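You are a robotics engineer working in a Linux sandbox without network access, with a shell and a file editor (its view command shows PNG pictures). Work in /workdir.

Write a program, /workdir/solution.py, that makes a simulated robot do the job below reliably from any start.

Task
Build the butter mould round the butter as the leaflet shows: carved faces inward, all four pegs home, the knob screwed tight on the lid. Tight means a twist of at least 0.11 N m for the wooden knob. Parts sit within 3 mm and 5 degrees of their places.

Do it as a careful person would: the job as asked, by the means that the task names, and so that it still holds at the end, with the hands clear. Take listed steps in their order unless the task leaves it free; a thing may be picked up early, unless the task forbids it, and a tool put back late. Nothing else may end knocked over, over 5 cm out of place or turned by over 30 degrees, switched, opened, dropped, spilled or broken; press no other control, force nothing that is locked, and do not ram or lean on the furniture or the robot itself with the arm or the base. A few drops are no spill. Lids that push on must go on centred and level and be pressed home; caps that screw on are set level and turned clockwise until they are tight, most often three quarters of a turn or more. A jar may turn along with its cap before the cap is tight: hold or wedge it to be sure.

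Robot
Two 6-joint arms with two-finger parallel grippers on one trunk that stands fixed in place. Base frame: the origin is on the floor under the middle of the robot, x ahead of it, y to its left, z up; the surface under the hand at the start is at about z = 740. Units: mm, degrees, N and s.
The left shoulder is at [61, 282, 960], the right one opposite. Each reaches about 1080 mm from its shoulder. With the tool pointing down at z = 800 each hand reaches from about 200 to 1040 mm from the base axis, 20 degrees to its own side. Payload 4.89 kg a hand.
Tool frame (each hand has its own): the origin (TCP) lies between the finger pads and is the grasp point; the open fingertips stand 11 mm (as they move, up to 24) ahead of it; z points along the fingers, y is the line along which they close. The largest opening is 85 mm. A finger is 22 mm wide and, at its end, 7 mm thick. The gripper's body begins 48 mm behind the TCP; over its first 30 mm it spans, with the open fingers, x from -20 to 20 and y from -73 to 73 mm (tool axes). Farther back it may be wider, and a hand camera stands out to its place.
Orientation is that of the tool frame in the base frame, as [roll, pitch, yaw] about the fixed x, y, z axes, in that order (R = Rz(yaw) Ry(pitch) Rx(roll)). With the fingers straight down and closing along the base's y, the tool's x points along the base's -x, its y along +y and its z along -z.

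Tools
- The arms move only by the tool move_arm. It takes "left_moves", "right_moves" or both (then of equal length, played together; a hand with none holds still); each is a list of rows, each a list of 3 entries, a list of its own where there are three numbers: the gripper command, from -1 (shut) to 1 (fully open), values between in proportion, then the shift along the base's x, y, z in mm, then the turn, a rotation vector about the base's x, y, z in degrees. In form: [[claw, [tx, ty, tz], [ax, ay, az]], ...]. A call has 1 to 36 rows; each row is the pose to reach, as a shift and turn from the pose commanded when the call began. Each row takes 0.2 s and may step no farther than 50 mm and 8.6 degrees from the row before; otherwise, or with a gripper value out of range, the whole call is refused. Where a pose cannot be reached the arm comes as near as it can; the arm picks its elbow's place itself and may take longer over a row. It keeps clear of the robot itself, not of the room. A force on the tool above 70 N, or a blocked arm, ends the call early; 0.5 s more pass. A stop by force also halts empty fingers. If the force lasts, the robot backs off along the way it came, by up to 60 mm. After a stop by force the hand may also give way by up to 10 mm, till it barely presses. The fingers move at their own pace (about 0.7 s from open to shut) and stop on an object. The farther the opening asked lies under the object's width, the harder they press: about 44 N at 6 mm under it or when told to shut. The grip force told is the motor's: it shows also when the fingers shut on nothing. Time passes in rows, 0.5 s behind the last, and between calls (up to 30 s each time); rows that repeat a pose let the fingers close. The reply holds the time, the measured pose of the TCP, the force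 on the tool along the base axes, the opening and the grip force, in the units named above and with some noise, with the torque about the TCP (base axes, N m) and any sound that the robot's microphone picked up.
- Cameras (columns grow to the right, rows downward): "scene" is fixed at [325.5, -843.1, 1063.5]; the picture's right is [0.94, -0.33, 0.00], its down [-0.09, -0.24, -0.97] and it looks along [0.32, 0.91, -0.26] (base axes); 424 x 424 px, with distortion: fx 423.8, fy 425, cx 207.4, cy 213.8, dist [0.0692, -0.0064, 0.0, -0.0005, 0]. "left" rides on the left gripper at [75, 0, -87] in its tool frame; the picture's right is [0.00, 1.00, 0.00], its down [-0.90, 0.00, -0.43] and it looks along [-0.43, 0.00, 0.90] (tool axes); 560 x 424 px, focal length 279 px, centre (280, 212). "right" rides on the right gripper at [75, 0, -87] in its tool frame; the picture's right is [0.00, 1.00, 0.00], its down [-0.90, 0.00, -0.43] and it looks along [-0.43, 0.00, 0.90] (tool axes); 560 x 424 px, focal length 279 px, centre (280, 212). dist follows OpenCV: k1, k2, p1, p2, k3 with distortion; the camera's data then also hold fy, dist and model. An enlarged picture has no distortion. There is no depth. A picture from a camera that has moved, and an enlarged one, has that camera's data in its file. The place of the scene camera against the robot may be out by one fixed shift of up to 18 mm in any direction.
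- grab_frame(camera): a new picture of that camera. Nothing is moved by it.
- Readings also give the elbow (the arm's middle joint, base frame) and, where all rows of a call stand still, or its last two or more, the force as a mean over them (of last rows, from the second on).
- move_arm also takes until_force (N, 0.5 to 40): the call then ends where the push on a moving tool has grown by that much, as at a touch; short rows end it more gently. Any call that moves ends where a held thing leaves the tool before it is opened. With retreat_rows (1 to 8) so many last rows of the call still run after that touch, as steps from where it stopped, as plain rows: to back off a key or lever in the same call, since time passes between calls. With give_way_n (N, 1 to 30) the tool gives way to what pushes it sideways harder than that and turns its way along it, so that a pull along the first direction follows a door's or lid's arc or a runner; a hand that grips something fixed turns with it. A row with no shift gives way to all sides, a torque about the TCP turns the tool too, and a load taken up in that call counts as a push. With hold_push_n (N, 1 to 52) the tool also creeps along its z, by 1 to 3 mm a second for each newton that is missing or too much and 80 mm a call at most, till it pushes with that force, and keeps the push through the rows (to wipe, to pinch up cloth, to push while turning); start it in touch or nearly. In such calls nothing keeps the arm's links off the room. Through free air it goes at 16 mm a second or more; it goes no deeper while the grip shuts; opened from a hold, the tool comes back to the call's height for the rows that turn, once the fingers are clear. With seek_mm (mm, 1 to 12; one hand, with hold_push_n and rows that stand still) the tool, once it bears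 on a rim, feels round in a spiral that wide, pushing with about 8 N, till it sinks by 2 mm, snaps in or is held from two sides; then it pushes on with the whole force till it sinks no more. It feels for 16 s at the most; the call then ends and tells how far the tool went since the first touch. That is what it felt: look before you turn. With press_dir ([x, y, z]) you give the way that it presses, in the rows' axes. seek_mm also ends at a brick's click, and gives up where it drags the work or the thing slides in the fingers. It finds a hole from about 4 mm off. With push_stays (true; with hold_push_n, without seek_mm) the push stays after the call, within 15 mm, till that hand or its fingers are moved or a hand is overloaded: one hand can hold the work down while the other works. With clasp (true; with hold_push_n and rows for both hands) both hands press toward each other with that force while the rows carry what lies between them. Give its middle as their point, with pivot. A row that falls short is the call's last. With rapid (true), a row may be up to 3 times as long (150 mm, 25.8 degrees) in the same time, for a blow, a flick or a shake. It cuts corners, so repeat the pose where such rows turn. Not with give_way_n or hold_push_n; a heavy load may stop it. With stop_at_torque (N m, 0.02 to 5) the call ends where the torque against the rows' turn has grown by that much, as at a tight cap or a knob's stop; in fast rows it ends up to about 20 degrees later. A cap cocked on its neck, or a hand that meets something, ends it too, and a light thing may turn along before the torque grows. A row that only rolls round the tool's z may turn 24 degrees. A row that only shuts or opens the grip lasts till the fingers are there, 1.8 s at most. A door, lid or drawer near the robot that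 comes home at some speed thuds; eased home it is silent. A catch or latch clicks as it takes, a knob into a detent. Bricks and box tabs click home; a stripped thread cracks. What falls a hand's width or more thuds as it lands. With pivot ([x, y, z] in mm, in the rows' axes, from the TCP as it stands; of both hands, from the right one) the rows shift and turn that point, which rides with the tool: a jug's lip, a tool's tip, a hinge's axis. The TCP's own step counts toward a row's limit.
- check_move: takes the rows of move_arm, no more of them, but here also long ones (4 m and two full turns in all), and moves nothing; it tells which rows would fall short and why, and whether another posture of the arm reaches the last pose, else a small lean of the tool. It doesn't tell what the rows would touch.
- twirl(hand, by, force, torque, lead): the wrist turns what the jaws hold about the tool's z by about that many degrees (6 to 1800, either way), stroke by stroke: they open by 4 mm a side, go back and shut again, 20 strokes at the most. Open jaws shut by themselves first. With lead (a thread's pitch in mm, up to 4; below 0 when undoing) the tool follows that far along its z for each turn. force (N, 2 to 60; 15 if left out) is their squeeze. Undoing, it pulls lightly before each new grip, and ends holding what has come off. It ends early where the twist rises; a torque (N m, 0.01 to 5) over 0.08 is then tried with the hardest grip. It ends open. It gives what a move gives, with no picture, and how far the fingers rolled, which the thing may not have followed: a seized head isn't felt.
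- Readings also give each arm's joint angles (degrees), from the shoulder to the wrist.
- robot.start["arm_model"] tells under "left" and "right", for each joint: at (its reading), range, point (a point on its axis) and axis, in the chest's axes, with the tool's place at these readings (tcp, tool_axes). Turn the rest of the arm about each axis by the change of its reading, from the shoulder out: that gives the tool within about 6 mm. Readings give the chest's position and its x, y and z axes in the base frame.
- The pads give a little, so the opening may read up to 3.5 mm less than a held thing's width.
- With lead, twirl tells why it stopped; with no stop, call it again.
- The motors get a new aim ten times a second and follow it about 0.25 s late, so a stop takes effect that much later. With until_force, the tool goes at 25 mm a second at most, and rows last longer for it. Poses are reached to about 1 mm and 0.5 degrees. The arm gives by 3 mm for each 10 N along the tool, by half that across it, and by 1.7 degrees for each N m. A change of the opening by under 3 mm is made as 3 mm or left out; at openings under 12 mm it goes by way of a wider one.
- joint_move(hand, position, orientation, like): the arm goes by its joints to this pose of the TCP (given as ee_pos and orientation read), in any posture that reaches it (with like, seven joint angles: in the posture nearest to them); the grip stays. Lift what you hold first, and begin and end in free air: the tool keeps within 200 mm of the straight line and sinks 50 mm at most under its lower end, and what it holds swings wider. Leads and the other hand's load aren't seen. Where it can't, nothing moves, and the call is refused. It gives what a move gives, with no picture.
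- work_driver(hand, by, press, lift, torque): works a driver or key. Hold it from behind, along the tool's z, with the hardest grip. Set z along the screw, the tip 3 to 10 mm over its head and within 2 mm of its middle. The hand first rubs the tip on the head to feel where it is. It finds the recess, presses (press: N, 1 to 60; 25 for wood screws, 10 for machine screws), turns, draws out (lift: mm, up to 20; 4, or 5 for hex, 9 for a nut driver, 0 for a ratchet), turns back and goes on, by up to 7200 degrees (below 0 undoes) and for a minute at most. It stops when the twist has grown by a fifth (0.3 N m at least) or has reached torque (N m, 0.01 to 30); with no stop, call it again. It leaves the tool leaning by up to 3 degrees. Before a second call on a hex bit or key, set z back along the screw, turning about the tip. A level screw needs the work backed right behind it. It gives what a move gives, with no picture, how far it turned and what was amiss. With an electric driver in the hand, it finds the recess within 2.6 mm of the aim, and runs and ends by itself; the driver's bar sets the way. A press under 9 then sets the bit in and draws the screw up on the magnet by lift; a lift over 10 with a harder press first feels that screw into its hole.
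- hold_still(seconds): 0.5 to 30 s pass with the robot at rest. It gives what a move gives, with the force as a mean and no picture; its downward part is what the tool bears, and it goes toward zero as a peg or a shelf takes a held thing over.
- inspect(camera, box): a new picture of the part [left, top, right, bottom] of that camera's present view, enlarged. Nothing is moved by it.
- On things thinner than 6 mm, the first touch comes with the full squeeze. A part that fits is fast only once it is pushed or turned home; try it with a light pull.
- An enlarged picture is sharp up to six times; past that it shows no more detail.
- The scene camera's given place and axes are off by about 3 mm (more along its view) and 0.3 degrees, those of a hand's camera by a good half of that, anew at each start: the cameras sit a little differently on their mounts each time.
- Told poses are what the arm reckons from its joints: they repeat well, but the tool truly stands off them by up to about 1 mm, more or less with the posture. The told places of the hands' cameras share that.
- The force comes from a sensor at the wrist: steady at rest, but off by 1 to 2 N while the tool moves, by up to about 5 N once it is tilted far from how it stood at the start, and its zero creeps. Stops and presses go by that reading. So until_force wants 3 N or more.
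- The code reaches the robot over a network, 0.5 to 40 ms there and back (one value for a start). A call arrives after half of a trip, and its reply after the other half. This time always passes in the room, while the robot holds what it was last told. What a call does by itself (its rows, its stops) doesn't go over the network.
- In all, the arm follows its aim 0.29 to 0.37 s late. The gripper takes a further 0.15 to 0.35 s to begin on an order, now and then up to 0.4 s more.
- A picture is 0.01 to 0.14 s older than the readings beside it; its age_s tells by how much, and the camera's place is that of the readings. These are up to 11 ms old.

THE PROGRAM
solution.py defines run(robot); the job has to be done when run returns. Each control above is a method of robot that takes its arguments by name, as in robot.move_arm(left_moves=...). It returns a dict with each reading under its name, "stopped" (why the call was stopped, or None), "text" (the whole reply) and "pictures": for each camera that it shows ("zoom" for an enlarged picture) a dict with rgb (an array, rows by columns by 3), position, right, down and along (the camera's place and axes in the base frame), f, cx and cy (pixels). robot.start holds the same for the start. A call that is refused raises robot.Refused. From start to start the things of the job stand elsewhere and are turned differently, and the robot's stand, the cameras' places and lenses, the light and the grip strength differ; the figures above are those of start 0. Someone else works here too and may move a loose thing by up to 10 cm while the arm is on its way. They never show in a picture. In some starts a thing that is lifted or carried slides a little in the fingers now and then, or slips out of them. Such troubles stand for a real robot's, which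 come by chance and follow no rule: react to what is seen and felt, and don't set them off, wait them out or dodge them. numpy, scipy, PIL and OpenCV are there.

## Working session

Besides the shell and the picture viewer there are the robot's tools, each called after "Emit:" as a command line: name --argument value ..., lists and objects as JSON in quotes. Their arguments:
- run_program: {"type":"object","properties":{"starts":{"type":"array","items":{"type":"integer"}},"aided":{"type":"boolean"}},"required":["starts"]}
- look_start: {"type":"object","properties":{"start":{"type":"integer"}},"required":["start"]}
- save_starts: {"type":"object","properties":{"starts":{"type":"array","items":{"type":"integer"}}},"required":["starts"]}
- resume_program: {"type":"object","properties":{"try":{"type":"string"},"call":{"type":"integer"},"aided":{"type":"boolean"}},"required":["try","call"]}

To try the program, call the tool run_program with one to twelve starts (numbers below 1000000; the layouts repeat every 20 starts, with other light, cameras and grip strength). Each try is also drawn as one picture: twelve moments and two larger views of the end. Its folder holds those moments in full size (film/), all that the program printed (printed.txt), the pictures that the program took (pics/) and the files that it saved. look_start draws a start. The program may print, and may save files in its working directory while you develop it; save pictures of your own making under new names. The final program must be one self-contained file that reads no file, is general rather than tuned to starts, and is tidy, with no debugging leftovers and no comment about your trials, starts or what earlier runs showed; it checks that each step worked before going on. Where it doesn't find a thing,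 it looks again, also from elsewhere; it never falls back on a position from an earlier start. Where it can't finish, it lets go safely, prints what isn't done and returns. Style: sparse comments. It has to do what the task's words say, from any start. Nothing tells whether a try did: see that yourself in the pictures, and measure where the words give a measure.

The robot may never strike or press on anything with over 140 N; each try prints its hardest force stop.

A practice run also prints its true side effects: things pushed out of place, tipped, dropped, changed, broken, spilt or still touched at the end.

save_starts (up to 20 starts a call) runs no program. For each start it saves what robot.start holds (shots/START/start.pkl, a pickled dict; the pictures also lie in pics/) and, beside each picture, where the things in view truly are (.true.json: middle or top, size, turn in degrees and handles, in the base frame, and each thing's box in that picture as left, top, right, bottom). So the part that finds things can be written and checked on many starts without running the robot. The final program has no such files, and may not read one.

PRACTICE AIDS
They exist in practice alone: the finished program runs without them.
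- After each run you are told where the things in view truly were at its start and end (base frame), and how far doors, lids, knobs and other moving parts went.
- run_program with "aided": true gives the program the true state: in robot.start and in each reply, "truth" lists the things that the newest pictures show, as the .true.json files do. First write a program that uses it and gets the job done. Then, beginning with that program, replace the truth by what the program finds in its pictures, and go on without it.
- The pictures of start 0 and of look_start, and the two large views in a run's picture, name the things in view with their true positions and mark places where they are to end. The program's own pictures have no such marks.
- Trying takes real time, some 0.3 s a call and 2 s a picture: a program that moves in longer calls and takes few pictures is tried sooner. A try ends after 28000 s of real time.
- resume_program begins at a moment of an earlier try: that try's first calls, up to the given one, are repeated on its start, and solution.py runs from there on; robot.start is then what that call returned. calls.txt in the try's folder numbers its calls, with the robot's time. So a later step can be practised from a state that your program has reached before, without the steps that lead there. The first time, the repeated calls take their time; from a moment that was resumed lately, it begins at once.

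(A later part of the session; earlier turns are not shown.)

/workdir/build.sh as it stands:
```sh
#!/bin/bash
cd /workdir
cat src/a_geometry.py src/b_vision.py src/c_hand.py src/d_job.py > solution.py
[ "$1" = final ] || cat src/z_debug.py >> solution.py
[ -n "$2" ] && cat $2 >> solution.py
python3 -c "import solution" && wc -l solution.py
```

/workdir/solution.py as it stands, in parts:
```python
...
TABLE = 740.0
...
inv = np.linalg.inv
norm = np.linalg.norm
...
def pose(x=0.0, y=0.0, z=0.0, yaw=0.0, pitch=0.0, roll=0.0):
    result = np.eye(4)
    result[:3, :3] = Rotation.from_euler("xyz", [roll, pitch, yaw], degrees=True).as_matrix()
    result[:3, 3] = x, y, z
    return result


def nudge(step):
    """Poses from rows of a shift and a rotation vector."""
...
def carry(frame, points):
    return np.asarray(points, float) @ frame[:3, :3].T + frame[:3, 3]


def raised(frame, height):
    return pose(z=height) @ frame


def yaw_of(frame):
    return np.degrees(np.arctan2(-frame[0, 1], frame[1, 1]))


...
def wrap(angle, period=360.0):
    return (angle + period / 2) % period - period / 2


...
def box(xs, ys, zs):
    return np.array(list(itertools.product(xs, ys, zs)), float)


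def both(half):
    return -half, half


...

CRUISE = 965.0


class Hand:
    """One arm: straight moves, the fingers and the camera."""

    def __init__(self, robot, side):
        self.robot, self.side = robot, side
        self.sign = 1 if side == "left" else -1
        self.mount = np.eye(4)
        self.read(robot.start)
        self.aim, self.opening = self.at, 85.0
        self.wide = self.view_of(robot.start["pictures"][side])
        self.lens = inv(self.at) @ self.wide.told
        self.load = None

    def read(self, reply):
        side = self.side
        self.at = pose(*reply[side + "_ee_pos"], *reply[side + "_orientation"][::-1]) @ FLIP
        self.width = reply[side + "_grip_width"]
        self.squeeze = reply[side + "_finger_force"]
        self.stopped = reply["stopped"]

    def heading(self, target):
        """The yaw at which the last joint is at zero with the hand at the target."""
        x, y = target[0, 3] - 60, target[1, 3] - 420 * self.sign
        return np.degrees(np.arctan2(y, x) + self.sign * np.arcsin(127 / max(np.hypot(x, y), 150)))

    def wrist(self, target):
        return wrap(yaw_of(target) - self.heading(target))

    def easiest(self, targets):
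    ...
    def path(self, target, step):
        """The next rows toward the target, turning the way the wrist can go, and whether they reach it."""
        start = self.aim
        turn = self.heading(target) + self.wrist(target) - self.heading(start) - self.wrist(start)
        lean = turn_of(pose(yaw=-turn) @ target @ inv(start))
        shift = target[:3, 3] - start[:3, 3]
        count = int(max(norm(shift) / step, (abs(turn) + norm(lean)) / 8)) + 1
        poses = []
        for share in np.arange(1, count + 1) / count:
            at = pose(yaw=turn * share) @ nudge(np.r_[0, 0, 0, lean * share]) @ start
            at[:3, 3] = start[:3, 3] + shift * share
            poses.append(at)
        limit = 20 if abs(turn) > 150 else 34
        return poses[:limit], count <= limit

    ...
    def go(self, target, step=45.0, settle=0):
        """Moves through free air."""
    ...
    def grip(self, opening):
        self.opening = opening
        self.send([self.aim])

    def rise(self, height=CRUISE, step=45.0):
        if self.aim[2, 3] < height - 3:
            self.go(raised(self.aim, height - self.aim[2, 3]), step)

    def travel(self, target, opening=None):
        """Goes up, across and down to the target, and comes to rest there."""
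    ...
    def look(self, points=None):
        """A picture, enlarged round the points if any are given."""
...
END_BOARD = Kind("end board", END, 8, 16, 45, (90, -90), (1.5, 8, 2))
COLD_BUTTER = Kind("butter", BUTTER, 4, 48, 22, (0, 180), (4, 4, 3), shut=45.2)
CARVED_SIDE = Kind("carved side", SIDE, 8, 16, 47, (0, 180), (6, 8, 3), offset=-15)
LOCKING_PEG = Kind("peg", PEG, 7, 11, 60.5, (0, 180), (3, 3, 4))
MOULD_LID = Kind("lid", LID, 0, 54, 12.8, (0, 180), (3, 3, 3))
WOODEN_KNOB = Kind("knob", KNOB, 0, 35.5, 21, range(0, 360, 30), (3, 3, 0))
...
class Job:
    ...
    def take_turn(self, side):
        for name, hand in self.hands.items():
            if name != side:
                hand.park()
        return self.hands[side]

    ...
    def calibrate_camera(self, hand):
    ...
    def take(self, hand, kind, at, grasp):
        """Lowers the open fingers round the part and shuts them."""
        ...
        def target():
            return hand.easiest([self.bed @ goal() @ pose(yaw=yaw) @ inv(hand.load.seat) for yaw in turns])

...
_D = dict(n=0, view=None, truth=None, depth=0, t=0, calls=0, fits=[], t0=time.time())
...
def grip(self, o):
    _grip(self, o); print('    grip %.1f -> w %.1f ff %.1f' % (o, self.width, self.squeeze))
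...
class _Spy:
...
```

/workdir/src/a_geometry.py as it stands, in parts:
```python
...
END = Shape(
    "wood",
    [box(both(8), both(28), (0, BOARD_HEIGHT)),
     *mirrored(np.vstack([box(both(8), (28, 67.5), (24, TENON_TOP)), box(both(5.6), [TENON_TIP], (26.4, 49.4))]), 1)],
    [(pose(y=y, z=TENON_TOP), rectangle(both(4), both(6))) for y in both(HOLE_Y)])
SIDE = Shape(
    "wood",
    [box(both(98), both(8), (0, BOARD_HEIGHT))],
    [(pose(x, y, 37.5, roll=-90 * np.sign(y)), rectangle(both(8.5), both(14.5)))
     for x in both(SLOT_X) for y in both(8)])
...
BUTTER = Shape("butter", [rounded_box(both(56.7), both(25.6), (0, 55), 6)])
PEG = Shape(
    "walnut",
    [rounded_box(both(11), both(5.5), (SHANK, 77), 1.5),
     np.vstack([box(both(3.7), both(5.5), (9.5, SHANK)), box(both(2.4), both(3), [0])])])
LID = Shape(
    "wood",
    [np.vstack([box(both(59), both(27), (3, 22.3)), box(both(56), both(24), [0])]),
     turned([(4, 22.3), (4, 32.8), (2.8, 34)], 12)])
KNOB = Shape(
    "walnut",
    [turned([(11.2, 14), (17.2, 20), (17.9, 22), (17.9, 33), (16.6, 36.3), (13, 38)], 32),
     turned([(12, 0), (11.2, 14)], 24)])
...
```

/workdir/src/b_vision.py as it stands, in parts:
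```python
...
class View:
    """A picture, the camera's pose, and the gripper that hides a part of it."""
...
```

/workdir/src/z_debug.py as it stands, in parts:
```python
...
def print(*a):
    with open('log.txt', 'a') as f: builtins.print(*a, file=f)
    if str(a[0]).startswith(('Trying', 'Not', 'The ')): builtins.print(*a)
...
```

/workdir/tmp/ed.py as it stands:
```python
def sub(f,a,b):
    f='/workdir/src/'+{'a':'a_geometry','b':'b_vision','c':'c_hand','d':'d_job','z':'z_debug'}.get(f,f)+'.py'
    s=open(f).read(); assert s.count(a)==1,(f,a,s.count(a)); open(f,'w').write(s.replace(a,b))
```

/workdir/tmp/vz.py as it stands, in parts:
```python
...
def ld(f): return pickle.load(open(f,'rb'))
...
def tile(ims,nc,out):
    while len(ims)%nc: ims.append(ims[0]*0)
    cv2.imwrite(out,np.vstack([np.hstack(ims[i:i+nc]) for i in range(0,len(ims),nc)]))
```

View /workdir/tmp/o.png

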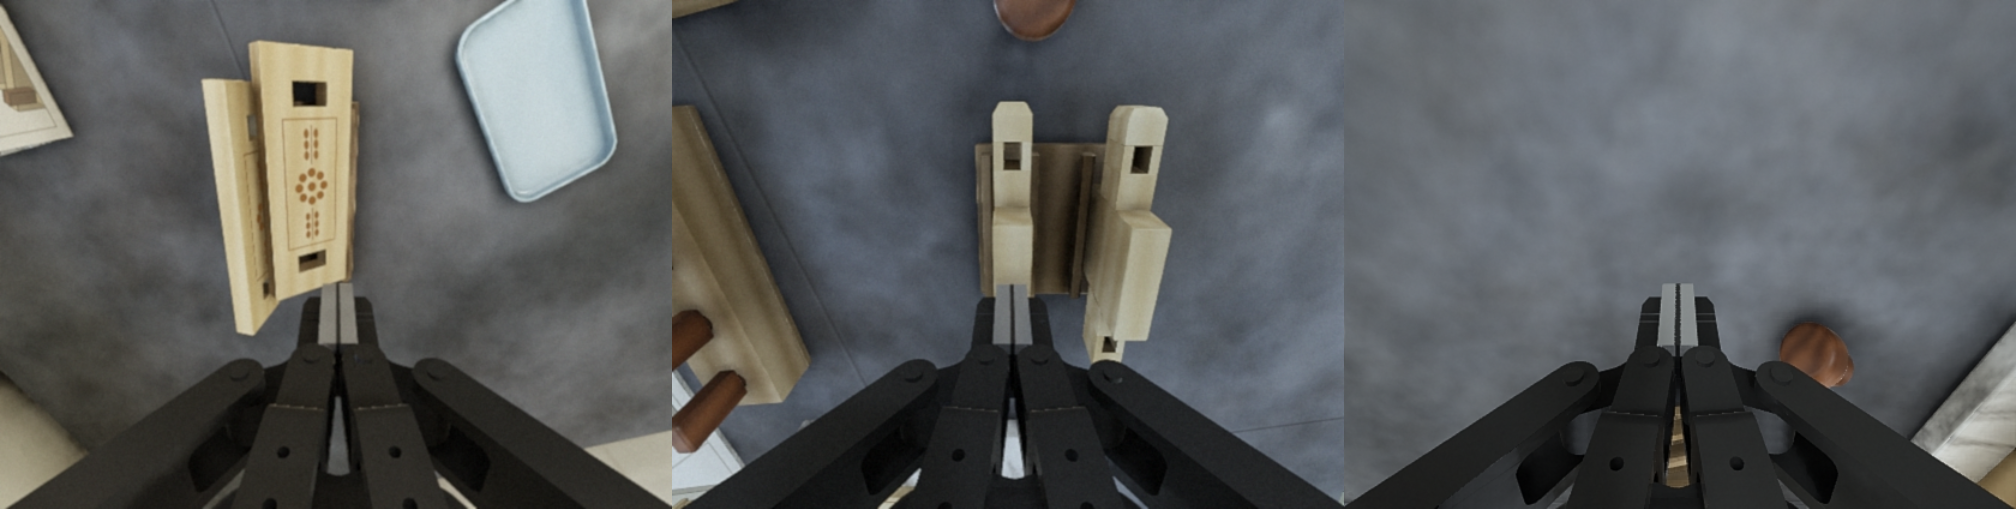

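View /workdir/runs/030_start4/film.png

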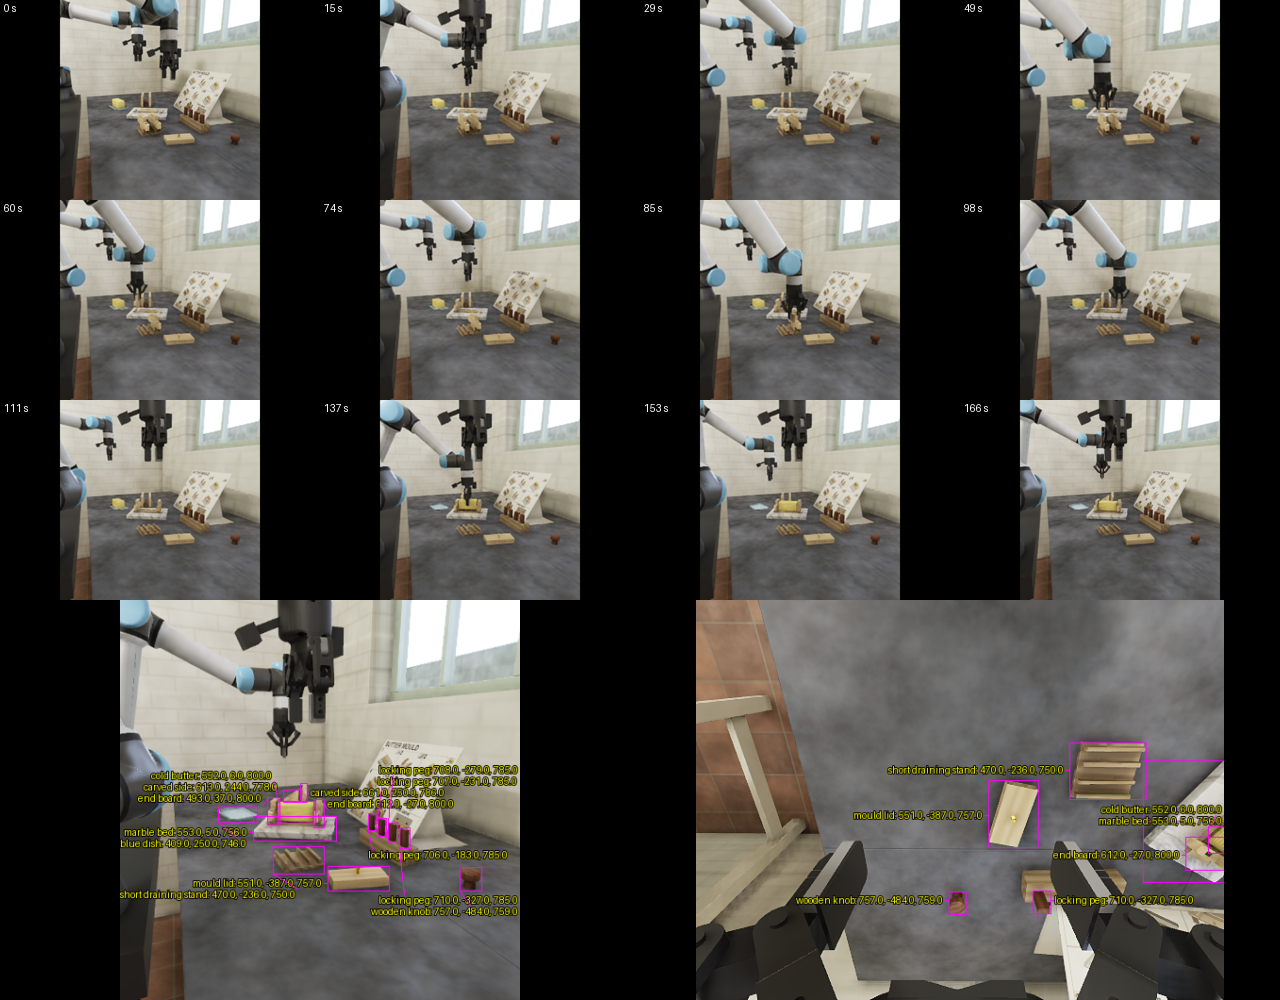

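```bash
cd /workdir; cat tmp/vz.py; python3 - <<'E'
import json,glob,numpy as np
for s in range(20):
    th={}
    for f in glob.glob(f'/workdir/shots/{s}/pics/*.true.json'):
        j=json.load(open(f))
        j=j if isinstance(j,list) else j.get('things',j)
        for t in j: th[(t['name'],tuple(t['centre']))]=t
    o=[]
    for n in ('marble bed','leaflet','long draining stand','blue dish','short draining stand','peg block','mould lid','wooden knob'):
        t=[v for k,v in th.items() if k[0]==n]
        o.append('%s %4d,%4d,%4d'%(n.split()[0][:5] if 'stand' in n else n.split()[-1][:5],*t[0]['centre'][:2],t[0]['yaw']) if t else n[:5]+' ?')
    print(s,' | '.join(o))
E
```

```text
import sys,pickle,json,time,glob
for f in ('a_geometry','b_vision'): exec(open(f'/workdir/src/{f}.py').read())
np.set_printoptions(precision=2,suppress=True,linewidth=200)
def ld(f): return pickle.load(open(f,'rb'))
def handpose(r,h):
    return pose(*r[h+'_ee_pos'],*r[h+'_orientation'][::-1])@FLIP
def oldview(f,mount=np.eye(4)):
    p=ld(f);H=np.eye(4);H[:3,:3]=p['R'];H[:3,3]=p['tcp'];return View(p,mount,H@FLIP,p['w']),p
def draw(view,items,S=2,grip=False,crop=None):
    im=cv2.resize(view.rgb.astype('u1')[...,::-1],None,fx=S,fy=S,interpolation=cv2.INTER_CUBIC)
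    for shape,f in items:
        if f.matches is None: continue
        P,n,q,w=f.matches;px=view.project(carry(f.at,P))
        for a,ww in zip(px,w): cv2.circle(im,tuple(np.round((a*S-.5)*16).astype(int)),12,(0,255,0) if ww>.3 else (255,0,255),-1,cv2.LINE_AA,4)
    if grip:
        for pts in gripper_solids(grip):
            px=view.project(carry(view.hand,pts))*S;cv2.polylines(im,[cv2.convexHull(np.clip(px,-5000,5000).astype('i4'))],True,(0,0,255))
    return im
def tile(ims,nc,out):
    while len(ims)%nc: ims.append(ims[0]*0)
    cv2.imwrite(out,np.vstack([np.hstack(ims[i:i+nc]) for i in range(0,len(ims),nc)]))
0 bed  653,  62,  68 | leafl ? | long  752, 326, -99 | dish  537, 343,-115 | short  561,-221,-111 | block  712,-243, -91 | lid  452,-344, -17 | knob  843,-272,-132
1 bed  517,  21, -31 | leafl  855, 113, -95 | long  649, 311,-103 | blue  ? | short  467,-247,-116 | block  660,-266, -98 | lid  523,-446,   9 | knob  745,-230,  72
2 bed  726,  20, 172 | leafl ? | long  746, 307, -96 | dish  616, 227, -96 | short  640,-256,-113 | block  810,-208, -90 | lid  841,-431,  90 | knob  663,-479,  74
3 bed  602, -17,  11 | leafl  931,  -6, -83 | long  722, 302, -79 | dish  561, 194, -88 | short ? | peg b ? | lid  542,-242,  71 | knob  566,-412, -86
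4 bed  553,   5, -29 | leafl ? | long  625, 263,-110 | dish  409, 250, -78 | short  470,-236, -90 | block  708,-255, -88 | lid  551,-387, -11 | knob  757,-484, 177
5 bed  707, 112, -12 | leafl ? | long  756, 419, -86 | dish  628, 381, -88 | short  559,-137,-102 | block  780,-156, -96 | lid  681,-313,   0 | knob  553,-255,-122
6 bed  580,  10, -26 | leafl ? | long  683, 275, -97 | dish  486, 251,-121 | short  556,-263, -65 | block  670,-266, -87 | lid  860,-371, -38 | knob  596,-490,  48
7 bed  528, -32,-174 | leafl ? | long  689, 199, -88 | dish  558, 223, -90 | short  516,-276,-103 | block  646,-355, -80 | lid  778,-528, -44 | knob  806,-207, -54
8 bed  481,   9, -37 | leafl ? | long  672, 301,-100 | dish  512, 298, -95 | short  563,-261, -92 | block  681,-284, -90 | lid  394,-277, -24 | knob  798,-265, -79
9 bed  434,  10,  44 | leafl ? | long  641, 316, -88 | dish  488, 280,-104 | short  530,-263, -74 | block  658,-210, -77 | lid  634,-463,-122 | knob  850,-396,-132
10 bed  544, -91,-168 | leafl ? | long  681, 203, -77 | dish  448, 159, -56 | short  514,-344,-103 | block  661,-320, -96 | lid  623,-533, 136 | knob  782,-300,  59
11 bed  656, -71,  90 | leafl ? | long  717, 264, -57 | dish  522, 226,-128 | short  577,-284, -59 | block  708,-324, -95 | lid  529,-464,  77 | knob  824,-271, -59
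12 bed  634, -87,-128 | leafl ? | long  730, 219,-111 | dish  544, 157, -89 | short  614,-363, -67 | block  731,-363, -94 | lid  834,-438, -58 | knob  539,-489,-165
13 bed  502,-104, 145 | leafl ? | long  712, 198, -76 | dish  508, 169, -77 | short  537,-355, -90 | block  708,-384, -92 | lid  519,-525, -46 | knob  771,-193,  65
14 bed  546,   4, -13 | leafl ? | long  658, 281, -92 | dish  462, 231,-117 | short  507,-234,-126 | block  632,-244, -89 | lid  732,-446,-160 | knob  506,-447,  21
15 bed  461, -42, -75 | leafl ? | long  744, 212, -84 | dish  584, 245, -76 | short  614,-280, -83 | block  715,-316, -92 | lid  604,-533, 179 | knob  740,-175,  67
16 bed  504,  26, -13 | leafl ? | long  711, 211, -96 | dish  517, 291, -84 | short  615,-258,-110 | block  727,-211, -97 | lid  482,-288,  98 | knob  773,-478, -95
17 bed  609,   7, 164 | leafl ? | long  701, 309,-115 | dish  496, 274, -72 | short  620,-269, -73 | block  720,-255, -90 | lid  771,-441,  25 | knob  441,-262,-156
18 bed  474,  -6,  94 | leafl ? | long  621, 235, -89 | dish  459, 258, -84 | short  491,-253, -66 | block  628,-174,-100 | lid  691,-422, 133 | knob  703,-232, -86
19 bed  596,   3, 126 | leafl ? | long  676, 265, -90 | dish  530, 256, -83 | short  504,-249, -71 | block  628,-261, -97 | lid  493,-421,   0 | knob  698,-201,  94
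```

```bash
cd /workdir; cp -r src src_030; cat > tmp/e1.py <<'E'
exec(open('/workdir/tmp/ed.py').read())
sub('c','''    def heading(self, target):
        """The yaw at which the last joint is at zero with the hand at the target."""
        x, y = target[0, 3] - 60, target[1, 3] - 420 * self.sign
        return np.degrees(np.arctan2(y, x) + self.sign * np.arcsin(127 / max(np.hypot(x, y), 150)))

    def wrist(self, target):
        return wrap(yaw_of(target) - self.heading(target))
''','''    def posture(self, target):
        """How the arm stands with the hand at the target."""
        centre = carry(target, (0, 0, 242))
        x, y, _ = centre - self.shoulder
        heading = np.arctan2(y, x) + self.sign * np.arcsin(127 / max(np.hypot(x, y), 150))
        across = np.array([-np.sin(heading), np.cos(heading), 0])
        link = np.cross(across, target[:3, 2])
        link /= norm(link)
        forearm_end = centre - 100 * link + 127 * self.sign * across
        return Posture(np.degrees(heading), np.degrees(np.arctan2(-link @ target[:3, 1], link @ target[:3, 0])),
                       norm(forearm_end - self.shoulder), np.array([centre, centre - 100 * link, forearm_end]))

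    def wrist(self, target):
        return self.posture(target).wrist

    def reaches(self, target):
        """Whether the hand can go down to the target from the cruising height."""
        above = raised(target, max(CRUISE - target[2, 3], 0))
        return self.posture(above).stretch < STRETCH and abs(self.wrist(target)) < 165

    def leaned(self, target):
        """The target, leaning toward the shoulder as far as is needed to reach it."""
        heading = pose(yaw=self.posture(target).heading)
        for lean in range(0, 40, 4):
            at = heading @ pose(pitch=-lean) @ inv(heading) @ target
            at[:3, 3] = target[:3, 3]
            if self.reaches(at):
                break
        return at
''')
sub('c','''        turn = self.heading(target) + self.wrist(target) - self.heading(start) - self.wrist(start)
''','''        before, after = self.posture(start), self.posture(target)
        turn = after.heading + after.wrist - before.heading - before.wrist
''')
sub('c','''CRUISE = 965.0
''','''CRUISE = 965.0
STRETCH = 800.0

Posture = collections.namedtuple("Posture", "heading wrist stretch joints")
''')
sub('c','''        self.mount = np.eye(4)
''','''        self.shoulder = np.array([60.0, 420.0 * self.sign, 960.0])
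        self.mount = np.eye(4)
''')
E
python3 tmp/e1.py
cat > tmp/x_drop.py <<'E'

def _drops(robot):
    rng = np.random.default_rng(int(robot.start['left_ee_pos'][0] * 10))
    job = Job(robot)
    truth = robot.start['truth']
    plan = [('right', WOODEN_KNOB, 'wooden knob'), ('right', MOULD_LID, 'mould lid'), ('right', LOCKING_PEG, 'locking peg'), ('right', LOCKING_PEG, 'locking peg'),
            ('right', END_BOARD, 'end board'), ('right', END_BOARD, 'end board'), ('left', CARVED_SIDE, 'carved side'), ('left', CARVED_SIDE, 'carved side'), ('left', COLD_BUTTER, 'cold butter')]
    done = set()
    for k, (side, kind, name) in enumerate(plan):
        hand = job.take_turn(side)
        if side not in done:
            job.calibrate_camera(hand); done.add(side)
            hand.travel(pose(620, 300 * hand.sign, 1100), 85); hand.look()
            truth = _D['truth']
        tt = [t for t in truth if t['name'] == name and t['tilt'] < 2 and abs(t['foot_top_z'][0] - kind.rest[2, 3]) < 2]
        if not tt: continue
        t = tt[rng.integers(len(tt))]
        at = pose(*t['centre'][:2], kind.rest[2, 3], t['yaw'])
        grasp = min(kind.grasps, key=lambda g: abs(hand.wrist(at @ g)))
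        try:
            job.take(hand, kind, at, grasp)
            h = rng.uniform(42, 100)
            hand.go(raised(hand.aim, 42), 15)
            s = rng.choice([0.15, 1])
            off = np.r_[rng.uniform(-12, 12) * s, rng.uniform(-25, 25) * s, 0, rng.uniform(-20, 20) * s, rng.uniform(-20, 20) * s, 0]
            hand.go(raised(hand.aim, h - 42) @ nudge(off))
            held = hand.at @ hand.load.seat
            hand.load = None
            hand.grip(85)
        except Trouble as e:
            print('Not', e); held = at; hand.load = None
        hand.rise()
        near = held[:3, 3]
        base = pose(*near[:2], 1020)
        out = []
        for turn in (-135, -45, 45, 135):
            p = hand.leaned(base @ pose(yaw=hand.posture(base).heading + turn) @ pose(-70))
            hand.travel(p, 85)
            w = hand.look(); a = dict(_D['view'])
            z = hand.look(box(both(120), both(120), (0, 40)) + (*near[:2], TABLE)); b = dict(_D['view'])
            out.append((a, b))
        truth2 = out[-1][0]['truth']
        seen = {}
        for a, b in out:
            for t in a['truth']: seen[(t['name'], tuple(np.round(np.array(t['centre']) / 8)))] = t
        truth = list(seen.values()) + [t for t in truth if t['name'] != name]
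        pickle.dump(dict(name=name, held=held, views=out, truth=list(seen.values()), side=side, bed=job.bed), open('drop%d.pkl' % k, 'wb'))
        _D['view'] = None
        print('The', name, [(t['centre'], t['tilt']) for t in seen.values() if t['name'] == name and (t['tilt'] > 2 or norm(np.array(t['centre'][:2]) - near[:2]) < 30)])
def _flush(): _D['fits'] = []
def run(robot):
    _D['truth'] = robot.start.get('truth')
    _drops(_Spy(robot))
E
./build.sh debug tmp/x_drop.py
python3 - <<'E'
import pickle,sys
sys.path.insert(0,'/workdir')
import solution as S, numpy as np
class R: pass
for s in (0,12,5):
    r=R(); r.start=pickle.load(open(f'/workdir/shots/{s}/start.pkl','rb'))
    S.print=lambda *a:None; S._flush=lambda:None
    for side in('left','right'):
        h=S.Hand(r,side); p=h.posture(h.at); j=r.start[side+'_joint angles']
        print(side,p, j, np.sqrt(425**2+392**2+2*425*392*np.cos(np.radians(j[3]))), r.start['chest position'])
E
```

```text
1284 solution.py
left Posture(heading=np.float64(-0.2525645593434548), wrist=np.float64(0.152564559343454), stretch=np.float64(537.6728975196951), joints=array([[ 558.8,  290.8, 1320. ],
       [ 458.8,  291.2, 1320. ],
       [ 459.4,  418.2, 1320. ]])) [-0.6, 1.5, 0.0, 98.1, 99.5, 90.0, -0.6] 536.0417050178069 [-0.2, 0.0, 960.0]
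right Posture(heading=np.float64(-3.6695610420954203), wrist=np.float64(3.6695610420954274), stretch=np.float64(555.6355837660419), joints=array([[ 617.6, -328.5, 1285.1],
       [ 517.8, -322.1, 1285.1],
       [ 509.7, -448.8, 1285.1]])) [-4.4, 9.3, 0.0, 94.6, 103.9, 90.0, -4.4] 554.5869800253377 [-0.2, 0.0, 960.0]
left Posture(heading=np.float64(-22.917835744051796), wrist=np.float64(22.9178357440518), stretch=np.float64(596.1669297139402), joints=array([[ 555.8,   72.5, 1296.7],
       [ 463.7,  111.4, 1296.7],
       [ 513.1,  228.4, 1296.7]])) [22.2, 14.4, 0.0, 86.7, 101.0, 90.0, 22.2] 594.5328702291639 [-0.2, 0.0, 959.8]
right Posture(heading=np.float64(-11.151348490552447), wrist=np.float64(11.151331931757094), stretch=np.float64(505.15318642249986), joints=array([[ 574.6, -392. , 1269. ],
       [ 476.5, -372.7, 1269.2],
       [ 451.9, -497.3, 1269.2]])) [-12.0, 3.1, 0.0, 104.0, 107.0, 90.0, -12.0] 503.6671762048731 [-0.2, 0.0, 959.8]
left Posture(heading=np.float64(2.2340376816974707), wrist=np.float64(-2.234037681697478), stretch=np.float64(628.8543030290209), joints=array([[ 718.7,  318.6, 1257.1],
       [ 618.8,  314.7, 1257.1],
       [ 613.8,  441.6, 1257.1]])) [-2.9, 23.8, 0.0, 79.7, 103.5, 90.0, -2.9] 627.5873629039767 [0.1, 0.1, 960.0]
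right Posture(heading=np.float64(13.130337373237808), wrist=np.float64(-13.1303373732378), stretch=np.float64(601.7118387050708), joints=array([[ 641.7, -153.9, 1250.5],
       [ 544.3, -176.6, 1250.5],
       [ 573.2, -300.3, 1250.5]])) [12.5, 20.5, 0.0, 85.5, 105.9, 90.0, 12.5] 600.359534526202 [0.1, 0.1, 960.0]
```

Emit:
run_program --starts '[0,1,2,3,6,7,8,9]' --aided true

```text
start 0: the program ran to its end; ended at 303 s after 192 calls; force stops 0; side effects: none; picture: runs/031_start0/film.png
truly, at the start (base frame, mm): marble bed middle [653.0, 62.0, 756.0], turned 68.0 degrees; end board middle [535.0, -211.0, 785.0], turned -21.0 degrees; carved side middle [724.0, 331.0, 785.0], turned -99.0 degrees; end board middle [587.0, -232.0, 785.0], turned -21.0 degrees; carved side middle [780.0, 322.0, 785.0], turned -99.0 degrees; locking peg middle [713.0, -171.0, 785.0], turned -91.0 degrees; locking peg middle [712.0, -219.0, 785.0], turned -91.0 degrees; locking peg middle [711.0, -267.0, 785.0], turned -91.0 degrees; locking peg middle [710.0, -315.0, 785.0], turned -91.0 degrees; cold butter middle [537.0, 343.0, 771.0], turned -115.0 degrees; mould lid middle [452.0, -344.0, 757.0], turned -17.0 degrees; wooden knob middle [843.0, -272.0, 759.0], turned -132.0 degrees; peg block middle [712.0, -243.0, 760.0], turned -91.0 degrees; short draining stand middle [561.0, -221.0, 750.0], turned -111.0 degrees; blue dish middle [537.0, 343.0, 746.0], turned -115.0 degrees; long draining stand middle [752.0, 326.0, 750.0], turned -99.0 degrees
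truly, at the end (base frame, mm): marble bed middle [653.0, 62.0, 756.0], turned 68.0 degrees; end board middle [528.0, -209.0, 786.0], turned -21.0 degrees; carved side middle [725.0, 331.0, 785.0], turned -97.0 degrees; end board middle [544.0, -230.0, 786.0], turned -22.0 degrees; carved side middle [781.0, 321.0, 785.0], turned -97.0 degrees; locking peg middle [636.0, -125.0, 746.0], turned 32.0 degrees; locking peg middle [712.0, -219.0, 785.0], turned -91.0 degrees; locking peg middle [712.0, -265.0, 785.0], turned -86.0 degrees; locking peg middle [625.0, -281.0, 746.0], turned -175.0 degrees; cold butter middle [539.0, 329.0, 771.0], turned -117.0 degrees; mould lid middle [459.0, -332.0, 757.0], turned -5.0 degrees; wooden knob middle [842.0, -276.0, 759.0], turned -140.0 degrees; blue dish middle [537.0, 343.0, 746.0], turned -115.0 degrees; long draining stand middle [753.0, 326.0, 750.0], turned -98.0 degrees

start 1: the program ran to its end; ended at 289 s after 193 calls; force stops 0; side effects: none; picture: runs/031_start1/film.png
truly, at the start (base frame, mm): marble bed middle [517.0, 21.0, 756.0], turned -31.0 degrees; end board middle [442.0, -235.0, 785.0], turned -26.0 degrees; carved side middle [622.0, 318.0, 785.0], turned -103.0 degrees; end board middle [493.0, -259.0, 785.0], turned -26.0 degrees; carved side middle [676.0, 305.0, 785.0], turned -103.0 degrees; locking peg middle [669.0, -195.0, 785.0], turned -98.0 degrees; locking peg middle [663.0, -243.0, 785.0], turned -98.0 degrees; locking peg middle [657.0, -290.0, 785.0], turned -98.0 degrees; locking peg middle [650.0, -338.0, 785.0], turned -98.0 degrees; cold butter middle [440.0, 276.0, 771.0], turned -107.0 degrees; mould lid middle [523.0, -446.0, 757.0], turned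 9.0 degrees; wooden knob middle [745.0, -230.0, 759.0], turned 72.0 degrees; peg block middle [660.0, -266.0, 760.0], turned -98.0 degrees; short draining stand middle [467.0, -247.0, 750.0], turned -116.0 degrees; long draining stand middle [649.0, 311.0, 750.0], turned -103.0 degrees; leaflet middle [855.0, 113.0, 873.0], turned -95.0 degrees
truly, at the end (base frame, mm): marble bed middle [517.0, 21.0, 756.0], turned -31.0 degrees; end board middle [443.0, -234.0, 785.0], turned -26.0 degrees; carved side middle [646.0, 318.0, 778.0], turned -103.0 degrees; end board middle [506.0, -233.0, 795.0], turned -27.0 degrees; carved side middle [686.0, 303.0, 786.0], turned -103.0 degrees; locking peg middle [638.0, -260.0, 791.0], turned -3.0 degrees; locking peg middle [663.0, -243.0, 785.0], turned -97.0 degrees; locking peg middle [657.0, -290.0, 785.0], turned -83.0 degrees; locking peg middle [649.0, -338.0, 785.0], turned -94.0 degrees; cold butter middle [438.0, 276.0, 771.0], turned -106.0 degrees; mould lid middle [531.0, -457.0, 757.0], turned 7.0 degrees; wooden knob middle [952.0, -246.0, 759.0], turned 121.0 degrees; blue dish middle [440.0, 276.0, 746.0], turned -107.0 degrees; long draining stand middle [649.0, 311.0, 750.0], turned -103.0 degrees; short draining stand middle [468.0, -246.0, 750.0], turned -116.0 degrees; leaflet middle [855.0, 113.0, 873.0], turned -95.0 degrees

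start 2: the program ran to its end; ended at 302 s after 189 calls; force stops 0; side effects: none; picture: runs/031_start2/film.png
truly, at the start (base frame, mm): marble bed middle [726.0, 20.0, 756.0], turned 172.0 degrees; end board middle [614.0, -246.0, 785.0], turned -23.0 degrees; carved side middle [718.0, 310.0, 785.0], turned -96.0 degrees; end board middle [666.0, -267.0, 785.0], turned -23.0 degrees; carved side middle [774.0, 304.0, 785.0], turned -96.0 degrees; locking peg middle [810.0, -136.0, 785.0], turned -90.0 degrees; locking peg middle [810.0, -184.0, 785.0], turned -90.0 degrees; locking peg middle [809.0, -232.0, 785.0], turned -90.0 degrees; locking peg middle [809.0, -280.0, 785.0], turned -90.0 degrees; cold butter middle [616.0, 227.0, 771.0], turned -96.0 degrees; mould lid middle [841.0, -431.0, 757.0], turned 90.0 degrees; wooden knob middle [663.0, -479.0, 759.0], turned 74.0 degrees; short draining stand middle [640.0, -256.0, 750.0], turned -113.0 degrees; blue dish middle [616.0, 227.0, 746.0], turned -96.0 degrees; peg block middle [810.0, -208.0, 760.0], turned -90.0 degrees; long draining stand middle [746.0, 307.0, 750.0], turned -96.0 degrees
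truly, at the end (base frame, mm): marble bed middle [726.0, 20.0, 756.0], turned 172.0 degrees; end board middle [606.0, -243.0, 786.0], turned -23.0 degrees; carved side middle [749.0, 308.0, 785.0], turned -96.0 degrees; end board middle [625.0, -293.0, 787.0], turned -35.0 degrees; carved side middle [773.0, 305.0, 785.0], turned -96.0 degrees; locking peg middle [790.0, -132.0, 818.0], turned -90.0 degrees; locking peg middle [810.0, -184.0, 785.0], turned -90.0 degrees; locking peg middle [809.0, -230.0, 785.0], turned -81.0 degrees; locking peg middle [809.0, -280.0, 785.0], turned -90.0 degrees; cold butter middle [619.0, 224.0, 771.0], turned -98.0 degrees; mould lid middle [863.0, -428.0, 757.0], turned 86.0 degrees; wooden knob middle [607.0, -493.0, 757.0], turned 42.0 degrees; blue dish middle [615.0, 227.0, 746.0], turned -96.0 degrees; long draining stand middle [746.0, 307.0, 750.0], turned -96.0 degrees; leaflet middle [1004.0, -20.0, 873.0], turned -81.0 degrees
Not the fingers met something beside the carved side

start 3: the program ran to its end; ended at 322 s after 211 calls; force stops 0; side effects: none; picture: runs/031_start3/film.png
truly, at the start (base frame, mm): marble bed middle [602.0, -17.0, 756.0], turned 11.0 degrees; end board middle [638.0, -227.0, 785.0], turned -17.0 degrees; carved side middle [694.0, 296.0, 785.0], turned -79.0 degrees; end board middle [691.0, -243.0, 785.0], turned -17.0 degrees; carved side middle [749.0, 307.0, 785.0], turned -79.0 degrees; locking peg middle [766.0, -179.0, 785.0], turned -90.0 degrees; locking peg middle [766.0, -227.0, 785.0], turned -90.0 degrees; locking peg middle [765.0, -275.0, 785.0], turned -90.0 degrees; locking peg middle [765.0, -323.0, 785.0], turned -90.0 degrees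; cold butter middle [561.0, 194.0, 771.0], turned -88.0 degrees; mould lid middle [542.0, -242.0, 757.0], turned 71.0 degrees; wooden knob middle [566.0, -412.0, 759.0], turned -86.0 degrees; blue dish middle [561.0, 194.0, 746.0], turned -88.0 degrees; long draining stand middle [722.0, 302.0, 750.0], turned -79.0 degrees; leaflet middle [931.0, -6.0, 873.0], turned -83.0 degrees
truly, at the end (base frame, mm): marble bed middle [602.0, -17.0, 756.0], turned 11.0 degrees; end board middle [572.0, -246.0, 771.0], turned -14.0 degrees; carved side middle [695.0, 296.0, 785.0], turned -79.0 degrees; end board middle [686.0, -272.0, 785.0], turned -16.0 degrees; carved side middle [804.0, 345.0, 752.0], turned -75.0 degrees; locking peg middle [767.0, -182.0, 785.0], turned -93.0 degrees; locking peg middle [766.0, -227.0, 785.0], turned -90.0 degrees; locking peg middle [797.0, -364.0, 746.0], turned -177.0 degrees; locking peg middle [765.0, -323.0, 785.0], turned -90.0 degrees; cold butter middle [557.0, 186.0, 771.0], turned -88.0 degrees; mould lid middle [545.0, -243.0, 757.0], turned 76.0 degrees; wooden knob middle [556.0, -469.0, 759.0], turned -85.0 degrees; blue dish middle [561.0, 194.0, 746.0], turned -88.0 degrees; long draining stand middle [722.0, 302.0, 750.0], turned -79.0 degrees; leaflet middle [931.0, -6.0, 873.0], turned -83.0 degrees
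Not the fingers missed the knob

start 6: the program ran to its end; ended at 338 s after 213 calls; force stops 0; side effects: none; picture: runs/031_start6/film.png
truly, at the start (base frame, mm): marble bed middle [580.0, 10.0, 756.0], turned -26.0 degrees; end board middle [531.0, -275.0, 785.0], turned 25.0 degrees; carved side middle [655.0, 279.0, 785.0], turned -97.0 degrees; end board middle [581.0, -251.0, 785.0], turned 25.0 degrees; carved side middle [711.0, 272.0, 785.0], turned -97.0 degrees; locking peg middle [667.0, -194.0, 785.0], turned -87.0 degrees; locking peg middle [669.0, -242.0, 785.0], turned -87.0 degrees; locking peg middle [672.0, -290.0, 785.0], turned -87.0 degrees; locking peg middle [674.0, -338.0, 785.0], turned -87.0 degrees; cold butter middle [486.0, 251.0, 771.0], turned -121.0 degrees; mould lid middle [860.0, -371.0, 757.0], turned -38.0 degrees; wooden knob middle [596.0, -490.0, 759.0], turned 48.0 degrees; peg block middle [670.0, -266.0, 760.0], turned -87.0 degrees; short draining stand middle [556.0, -263.0, 750.0], turned -65.0 degrees; long draining stand middle [683.0, 275.0, 750.0], turned -97.0 degrees; blue dish middle [486.0, 251.0, 746.0], turned -121.0 degrees
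truly, at the end (base frame, mm): marble bed middle [580.0, 10.0, 756.0], turned -26.0 degrees; end board middle [501.0, -210.0, 782.0], turned 27.0 degrees; carved side middle [605.0, 244.0, 760.0], turned -100.0 degrees; end board middle [579.0, -245.0, 785.0], turned 25.0 degrees; carved side middle [759.0, 249.0, 758.0], turned -98.0 degrees; locking peg middle [718.0, -164.0, 746.0], turned -141.0 degrees; locking peg middle [669.0, -242.0, 785.0], turned -87.0 degrees; locking peg middle [633.0, -321.0, 772.0], turned 110.0 degrees; locking peg middle [674.0, -339.0, 785.0], turned -87.0 degrees; cold butter middle [502.0, 237.0, 776.0], turned -123.0 degrees; mould lid middle [857.0, -371.0, 757.0], turned -44.0 degrees; wooden knob middle [615.0, -455.0, 756.0], turned 173.0 degrees; blue dish middle [486.0, 251.0, 746.0], turned -121.0 degrees; long draining stand middle [683.0, 277.0, 750.0], turned -98.0 degrees; short draining stand middle [556.0, -263.0, 750.0], turned -65.0 degrees

start 7: the program ran to its end; ended at 297 s after 192 calls; force stops 0; side effects: none; picture: runs/031_start7/film.png
truly, at the start (base frame, mm): marble bed middle [528.0, -32.0, 756.0], turned -174.0 degrees; end board middle [488.0, -270.0, 785.0], turned -13.0 degrees; carved side middle [661.0, 198.0, 785.0], turned -88.0 degrees; end board middle [543.0, -283.0, 785.0], turned -13.0 degrees; carved side middle [717.0, 200.0, 785.0], turned -88.0 degrees; locking peg middle [633.0, -284.0, 785.0], turned -80.0 degrees; locking peg middle [642.0, -331.0, 785.0], turned -80.0 degrees; locking peg middle [650.0, -378.0, 785.0], turned -80.0 degrees; locking peg middle [658.0, -425.0, 785.0], turned -80.0 degrees; cold butter middle [558.0, 223.0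, 771.0], turned -90.0 degrees; mould lid middle [778.0, -528.0, 757.0], turned -44.0 degrees; wooden knob middle [806.0, -207.0, 759.0], turned -54.0 degrees; peg block middle [646.0, -355.0, 760.0], turned -80.0 degrees; short draining stand middle [516.0, -276.0, 750.0], turned -103.0 degrees; blue dish middle [558.0, 223.0, 746.0], turned -90.0 degrees; long draining stand middle [689.0, 199.0, 750.0], turned -88.0 degrees
truly, at the end (base frame, mm): marble bed middle [528.0, -32.0, 756.0], turned -174.0 degrees; end board middle [534.0, -201.0, 761.0], turned -43.0 degrees; carved side middle [651.0, 198.0, 786.0], turned -88.0 degrees; end board middle [536.0, -317.0, 785.0], turned -13.0 degrees; carved side middle [694.0, 188.0, 778.0], turned -88.0 degrees; locking peg middle [734.0, -278.0, 746.0], turned 37.0 degrees; locking peg middle [624.0, -306.0, 786.0], turned 55.0 degrees; locking peg middle [650.0, -378.0, 785.0], turned -80.0 degrees; locking peg middle [658.0, -425.0, 785.0], turned -80.0 degrees; cold butter middle [546.0, 213.0, 771.0], turned -88.0 degrees; mould lid middle [776.0, -486.0, 757.0], turned -11.0 degrees; wooden knob middle [799.0, -101.0, 759.0], turned 58.0 degrees; blue dish middle [558.0, 223.0, 746.0], turned -90.0 degrees; long draining stand middle [689.0, 199.0, 750.0], turned -88.0 degrees; leaflet middle [917.0, 56.0, 873.0], turned -91.0 degrees; short draining stand middle [516.0, -276.0, 750.0], turned -103.0 degrees

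start 8: the program ran to its end; ended at 324 s after 214 calls; force stops 0; side effects: none; picture: runs/031_start8/film.png
truly, at the start (base frame, mm): marble bed middle [481.0, 9.0, 756.0], turned -37.0 degrees; end board middle [535.0, -260.0, 785.0], turned -2.0 degrees; carved side middle [644.0, 306.0, 785.0], turned -100.0 degrees; end board middle [591.0, -262.0, 785.0], turned -2.0 degrees; carved side middle [699.0, 296.0, 785.0], turned -100.0 degrees; locking peg middle [681.0, -212.0, 785.0], turned -90.0 degrees; locking peg middle [681.0, -260.0, 785.0], turned -90.0 degrees; locking peg middle [681.0, -308.0, 785.0], turned -90.0 degrees; locking peg middle [681.0, -356.0, 785.0], turned -90.0 degrees; cold butter middle [512.0, 298.0, 771.0], turned -95.0 degrees; mould lid middle [394.0, -277.0, 757.0], turned -24.0 degrees; wooden knob middle [798.0, -265.0, 759.0], turned -79.0 degrees; short draining stand middle [563.0, -261.0, 750.0], turned -92.0 degrees; peg block middle [681.0, -284.0, 760.0], turned -90.0 degrees; long draining stand middle [672.0, 301.0, 750.0], turned -100.0 degrees; blue dish middle [512.0, 298.0, 746.0], turned -95.0 degrees
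truly, at the end (base frame, mm): marble bed middle [481.0, 9.0, 756.0], turned -37.0 degrees; end board middle [535.0, -259.0, 785.0], turned -2.0 degrees; carved side middle [644.0, 310.0, 785.0], turned -99.0 degrees; end board middle [609.0, -291.0, 796.0], turned -2.0 degrees; carved side middle [731.0, 292.0, 762.0], turned -100.0 degrees; locking peg middle [681.0, -212.0, 785.0], turned -90.0 degrees; locking peg middle [637.0, -313.0, 751.0], turned -67.0 degrees; locking peg middle [682.0, -308.0, 785.0], turned -85.0 degrees; locking peg middle [683.0, -468.0, 746.0], turned -30.0 degrees; cold butter middle [528.0, 314.0, 771.0], turned -91.0 degrees; mould lid middle [391.0, -267.0, 757.0], turned -19.0 degrees; wooden knob middle [761.0, -172.0, 759.0], turned 142.0 degrees; blue dish middle [512.0, 301.0, 746.0], turned -96.0 degrees; long draining stand middle [671.0, 301.0, 750.0], turned -99.0 degrees; short draining stand middle [563.0, -261.0, 750.0], turned -92.0 degrees; leaflet middle [895.0, 29.0, 873.0], turned -76.0 degrees

start 9: the program ran to its end; ended at 297 s after 193 calls; force stops 0; side effects: none; picture: runs/031_start9/film.png
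truly, at the start (base frame, mm): marble bed middle [434.0, 10.0, 756.0], turned 44.0 degrees; end board middle [503.0, -271.0, 785.0], turned 16.0 degrees; carved side middle [613.0, 315.0, 785.0], turned -88.0 degrees; end board middle [557.0, -255.0, 785.0], turned 16.0 degrees; carved side middle [669.0, 317.0, 785.0], turned -88.0 degrees; locking peg middle [641.0, -140.0, 785.0], turned -77.0 degrees; locking peg middle [652.0, -187.0, 785.0], turned -77.0 degrees; locking peg middle [663.0, -234.0, 785.0], turned -77.0 degrees; locking peg middle [674.0, -280.0, 785.0], turned -77.0 degrees; cold butter middle [488.0, 280.0, 771.0], turned -104.0 degrees; mould lid middle [634.0, -463.0, 757.0], turned -122.0 degrees; wooden knob middle [850.0, -396.0, 759.0], turned -132.0 degrees; long draining stand middle [641.0, 316.0, 750.0], turned -88.0 degrees; short draining stand middle [530.0, -263.0, 750.0], turned -74.0 degrees; peg block middle [658.0, -210.0, 760.0], turned -77.0 degrees; blue dish middle [488.0, 280.0, 746.0], turned -104.0 degrees
truly, at the end (base frame, mm): marble bed middle [434.0, 10.0, 756.0], turned 44.0 degrees; end board middle [395.0, -313.0, 748.0], turned 178.0 degrees; carved side middle [604.0, 314.0, 786.0], turned -88.0 degrees; end board middle [498.0, -364.0, 753.0], turned -128.0 degrees; carved side middle [645.0, 333.0, 778.0], turned -88.0 degrees; locking peg middle [594.0, 18.0, 746.0], turned 138.0 degrees; locking peg middle [652.0, -187.0, 785.0], turned -77.0 degrees; locking peg middle [663.0, -233.0, 785.0], turned -77.0 degrees; locking peg middle [712.0, -325.0, 746.0], turned -42.0 degrees; cold butter middle [496.0, 275.0, 771.0], turned -94.0 degrees; mould lid middle [661.0, -481.0, 757.0], turned -132.0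 degrees; wooden knob middle [927.0, -229.0, 760.0], turned -166.0 degrees; blue dish middle [488.0, 280.0, 746.0], turned -104.0 degrees; long draining stand middle [641.0, 316.0, 750.0], turned -88.0 degrees; short draining stand middle [530.0, -263.0, 750.0], turned -74.0 degrees
```

```bash
cd /workdir; cat > tmp/dr.py <<'E'
exec(open('/workdir/tmp/vz.py').read())
def dload(s,k,run='031'):
    d=ld(f'/workdir/runs/{run}_start{s}/drop{k}.pkl')
    mk=lambda a:View(a['pic'],a['mount'],a['hand'],a['width'])
    return d,[mk(a) for a,b in d['views']],[mk(b) for a,b in d['views']]
SH={'wooden knob':KNOB,'mould lid':LID,'locking peg':PEG,'end board':END,'carved side':SIDE,'cold butter':BUTTER}
E
python3 - <<'E'
exec(open('/workdir/tmp/dr.py').read())
ims=[]
for s in (0,1,2,3,6,7,8,9):
    o=[]
    for k in range(9):
        try: d=ld(f'/workdir/runs/031_start{s}/drop{k}.pkl')
        except Exception: ims.append(np.zeros((190,220,3),'u1')); continue
        im=cv2.resize(d['views'][1][1]['pic']['rgb'][...,::-1],(220,190),interpolation=cv2.INTER_AREA)
        cv2.putText(im,f'{s}.{k}',(2,14),0,.5,(0,0,255),1); ims.append(im)
        tt=[t for t in d['truth'] if t['name']==d['name']]
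        o.append('%d:%s'%(k,[(int(norm(np.array(t['centre'][:2])-d['held'][:2,3])),t['tilt']) for t in tt if t['tilt']>2 or len(tt)==1]))
    print(s,*o)
tile(ims,9,'/workdir/tmp/o.png')
E
```

```text
0 0:[(1, 0)] 1:[(0, 0)] 2:[(84, 90)] 3:[(76, 90), (94, 90)] 4:[(40, 14), (15, 22)] 6:[] 7:[] 8:[(2, 0)]
1 0:[(203, 180)] 1:[(5, 0)] 2:[(102, 90)] 3:[(76, 90)] 4:[] 5:[(36, 40)] 6:[(27, 56), (70, 17)] 8:[(0, 0)]
2 0:[(32, 74)] 1:[(2, 0)] 2:[] 3:[] 4:[(74, 15), (47, 60)] 6:[] 7:[] 8:[(21, 0)]
3 0:[(57, 0)] 1:[(4, 0)] 2:[] 3:[(119, 90)] 4:[] 5:[(70, 65)] 6:[] 7:[(79, 96)] 8:[(4, 0)]
6 0:[(43, 73)] 1:[(7, 0)] 2:[(47, 90)] 3:[(114, 90), (77, 136)] 4:[(53, 11)] 5:[(87, 11)] 6:[(53, 107)] 7:[(59, 106), (103, 106)] 8:[(4, 11)]
7 0:[(72, 180)] 1:[(12, 0)] 2:[(63, 90)] 3:[(63, 90), (75, 90)] 4:[] 5:[(75, 76)] 6:[(84, 17), (40, 56)] 8:[(0, 0)]
8 0:[(80, 180)] 1:[(11, 0)] 2:[(86, 90)] 3:[(62, 90), (140, 90)] 4:[] 5:[(32, 37)] 6:[(72, 111)] 7:[(89, 113)] 8:[(7, 0)]
9 0:[(154, 74)] 1:[(13, 0)] 2:[(196, 90)] 3:[(303, 90), (59, 90)] 4:[(99, 90)] 5:[(141, 90), (79, 95)] 6:[(68, 16), (30, 56)] 8:[(8, 0)]
```

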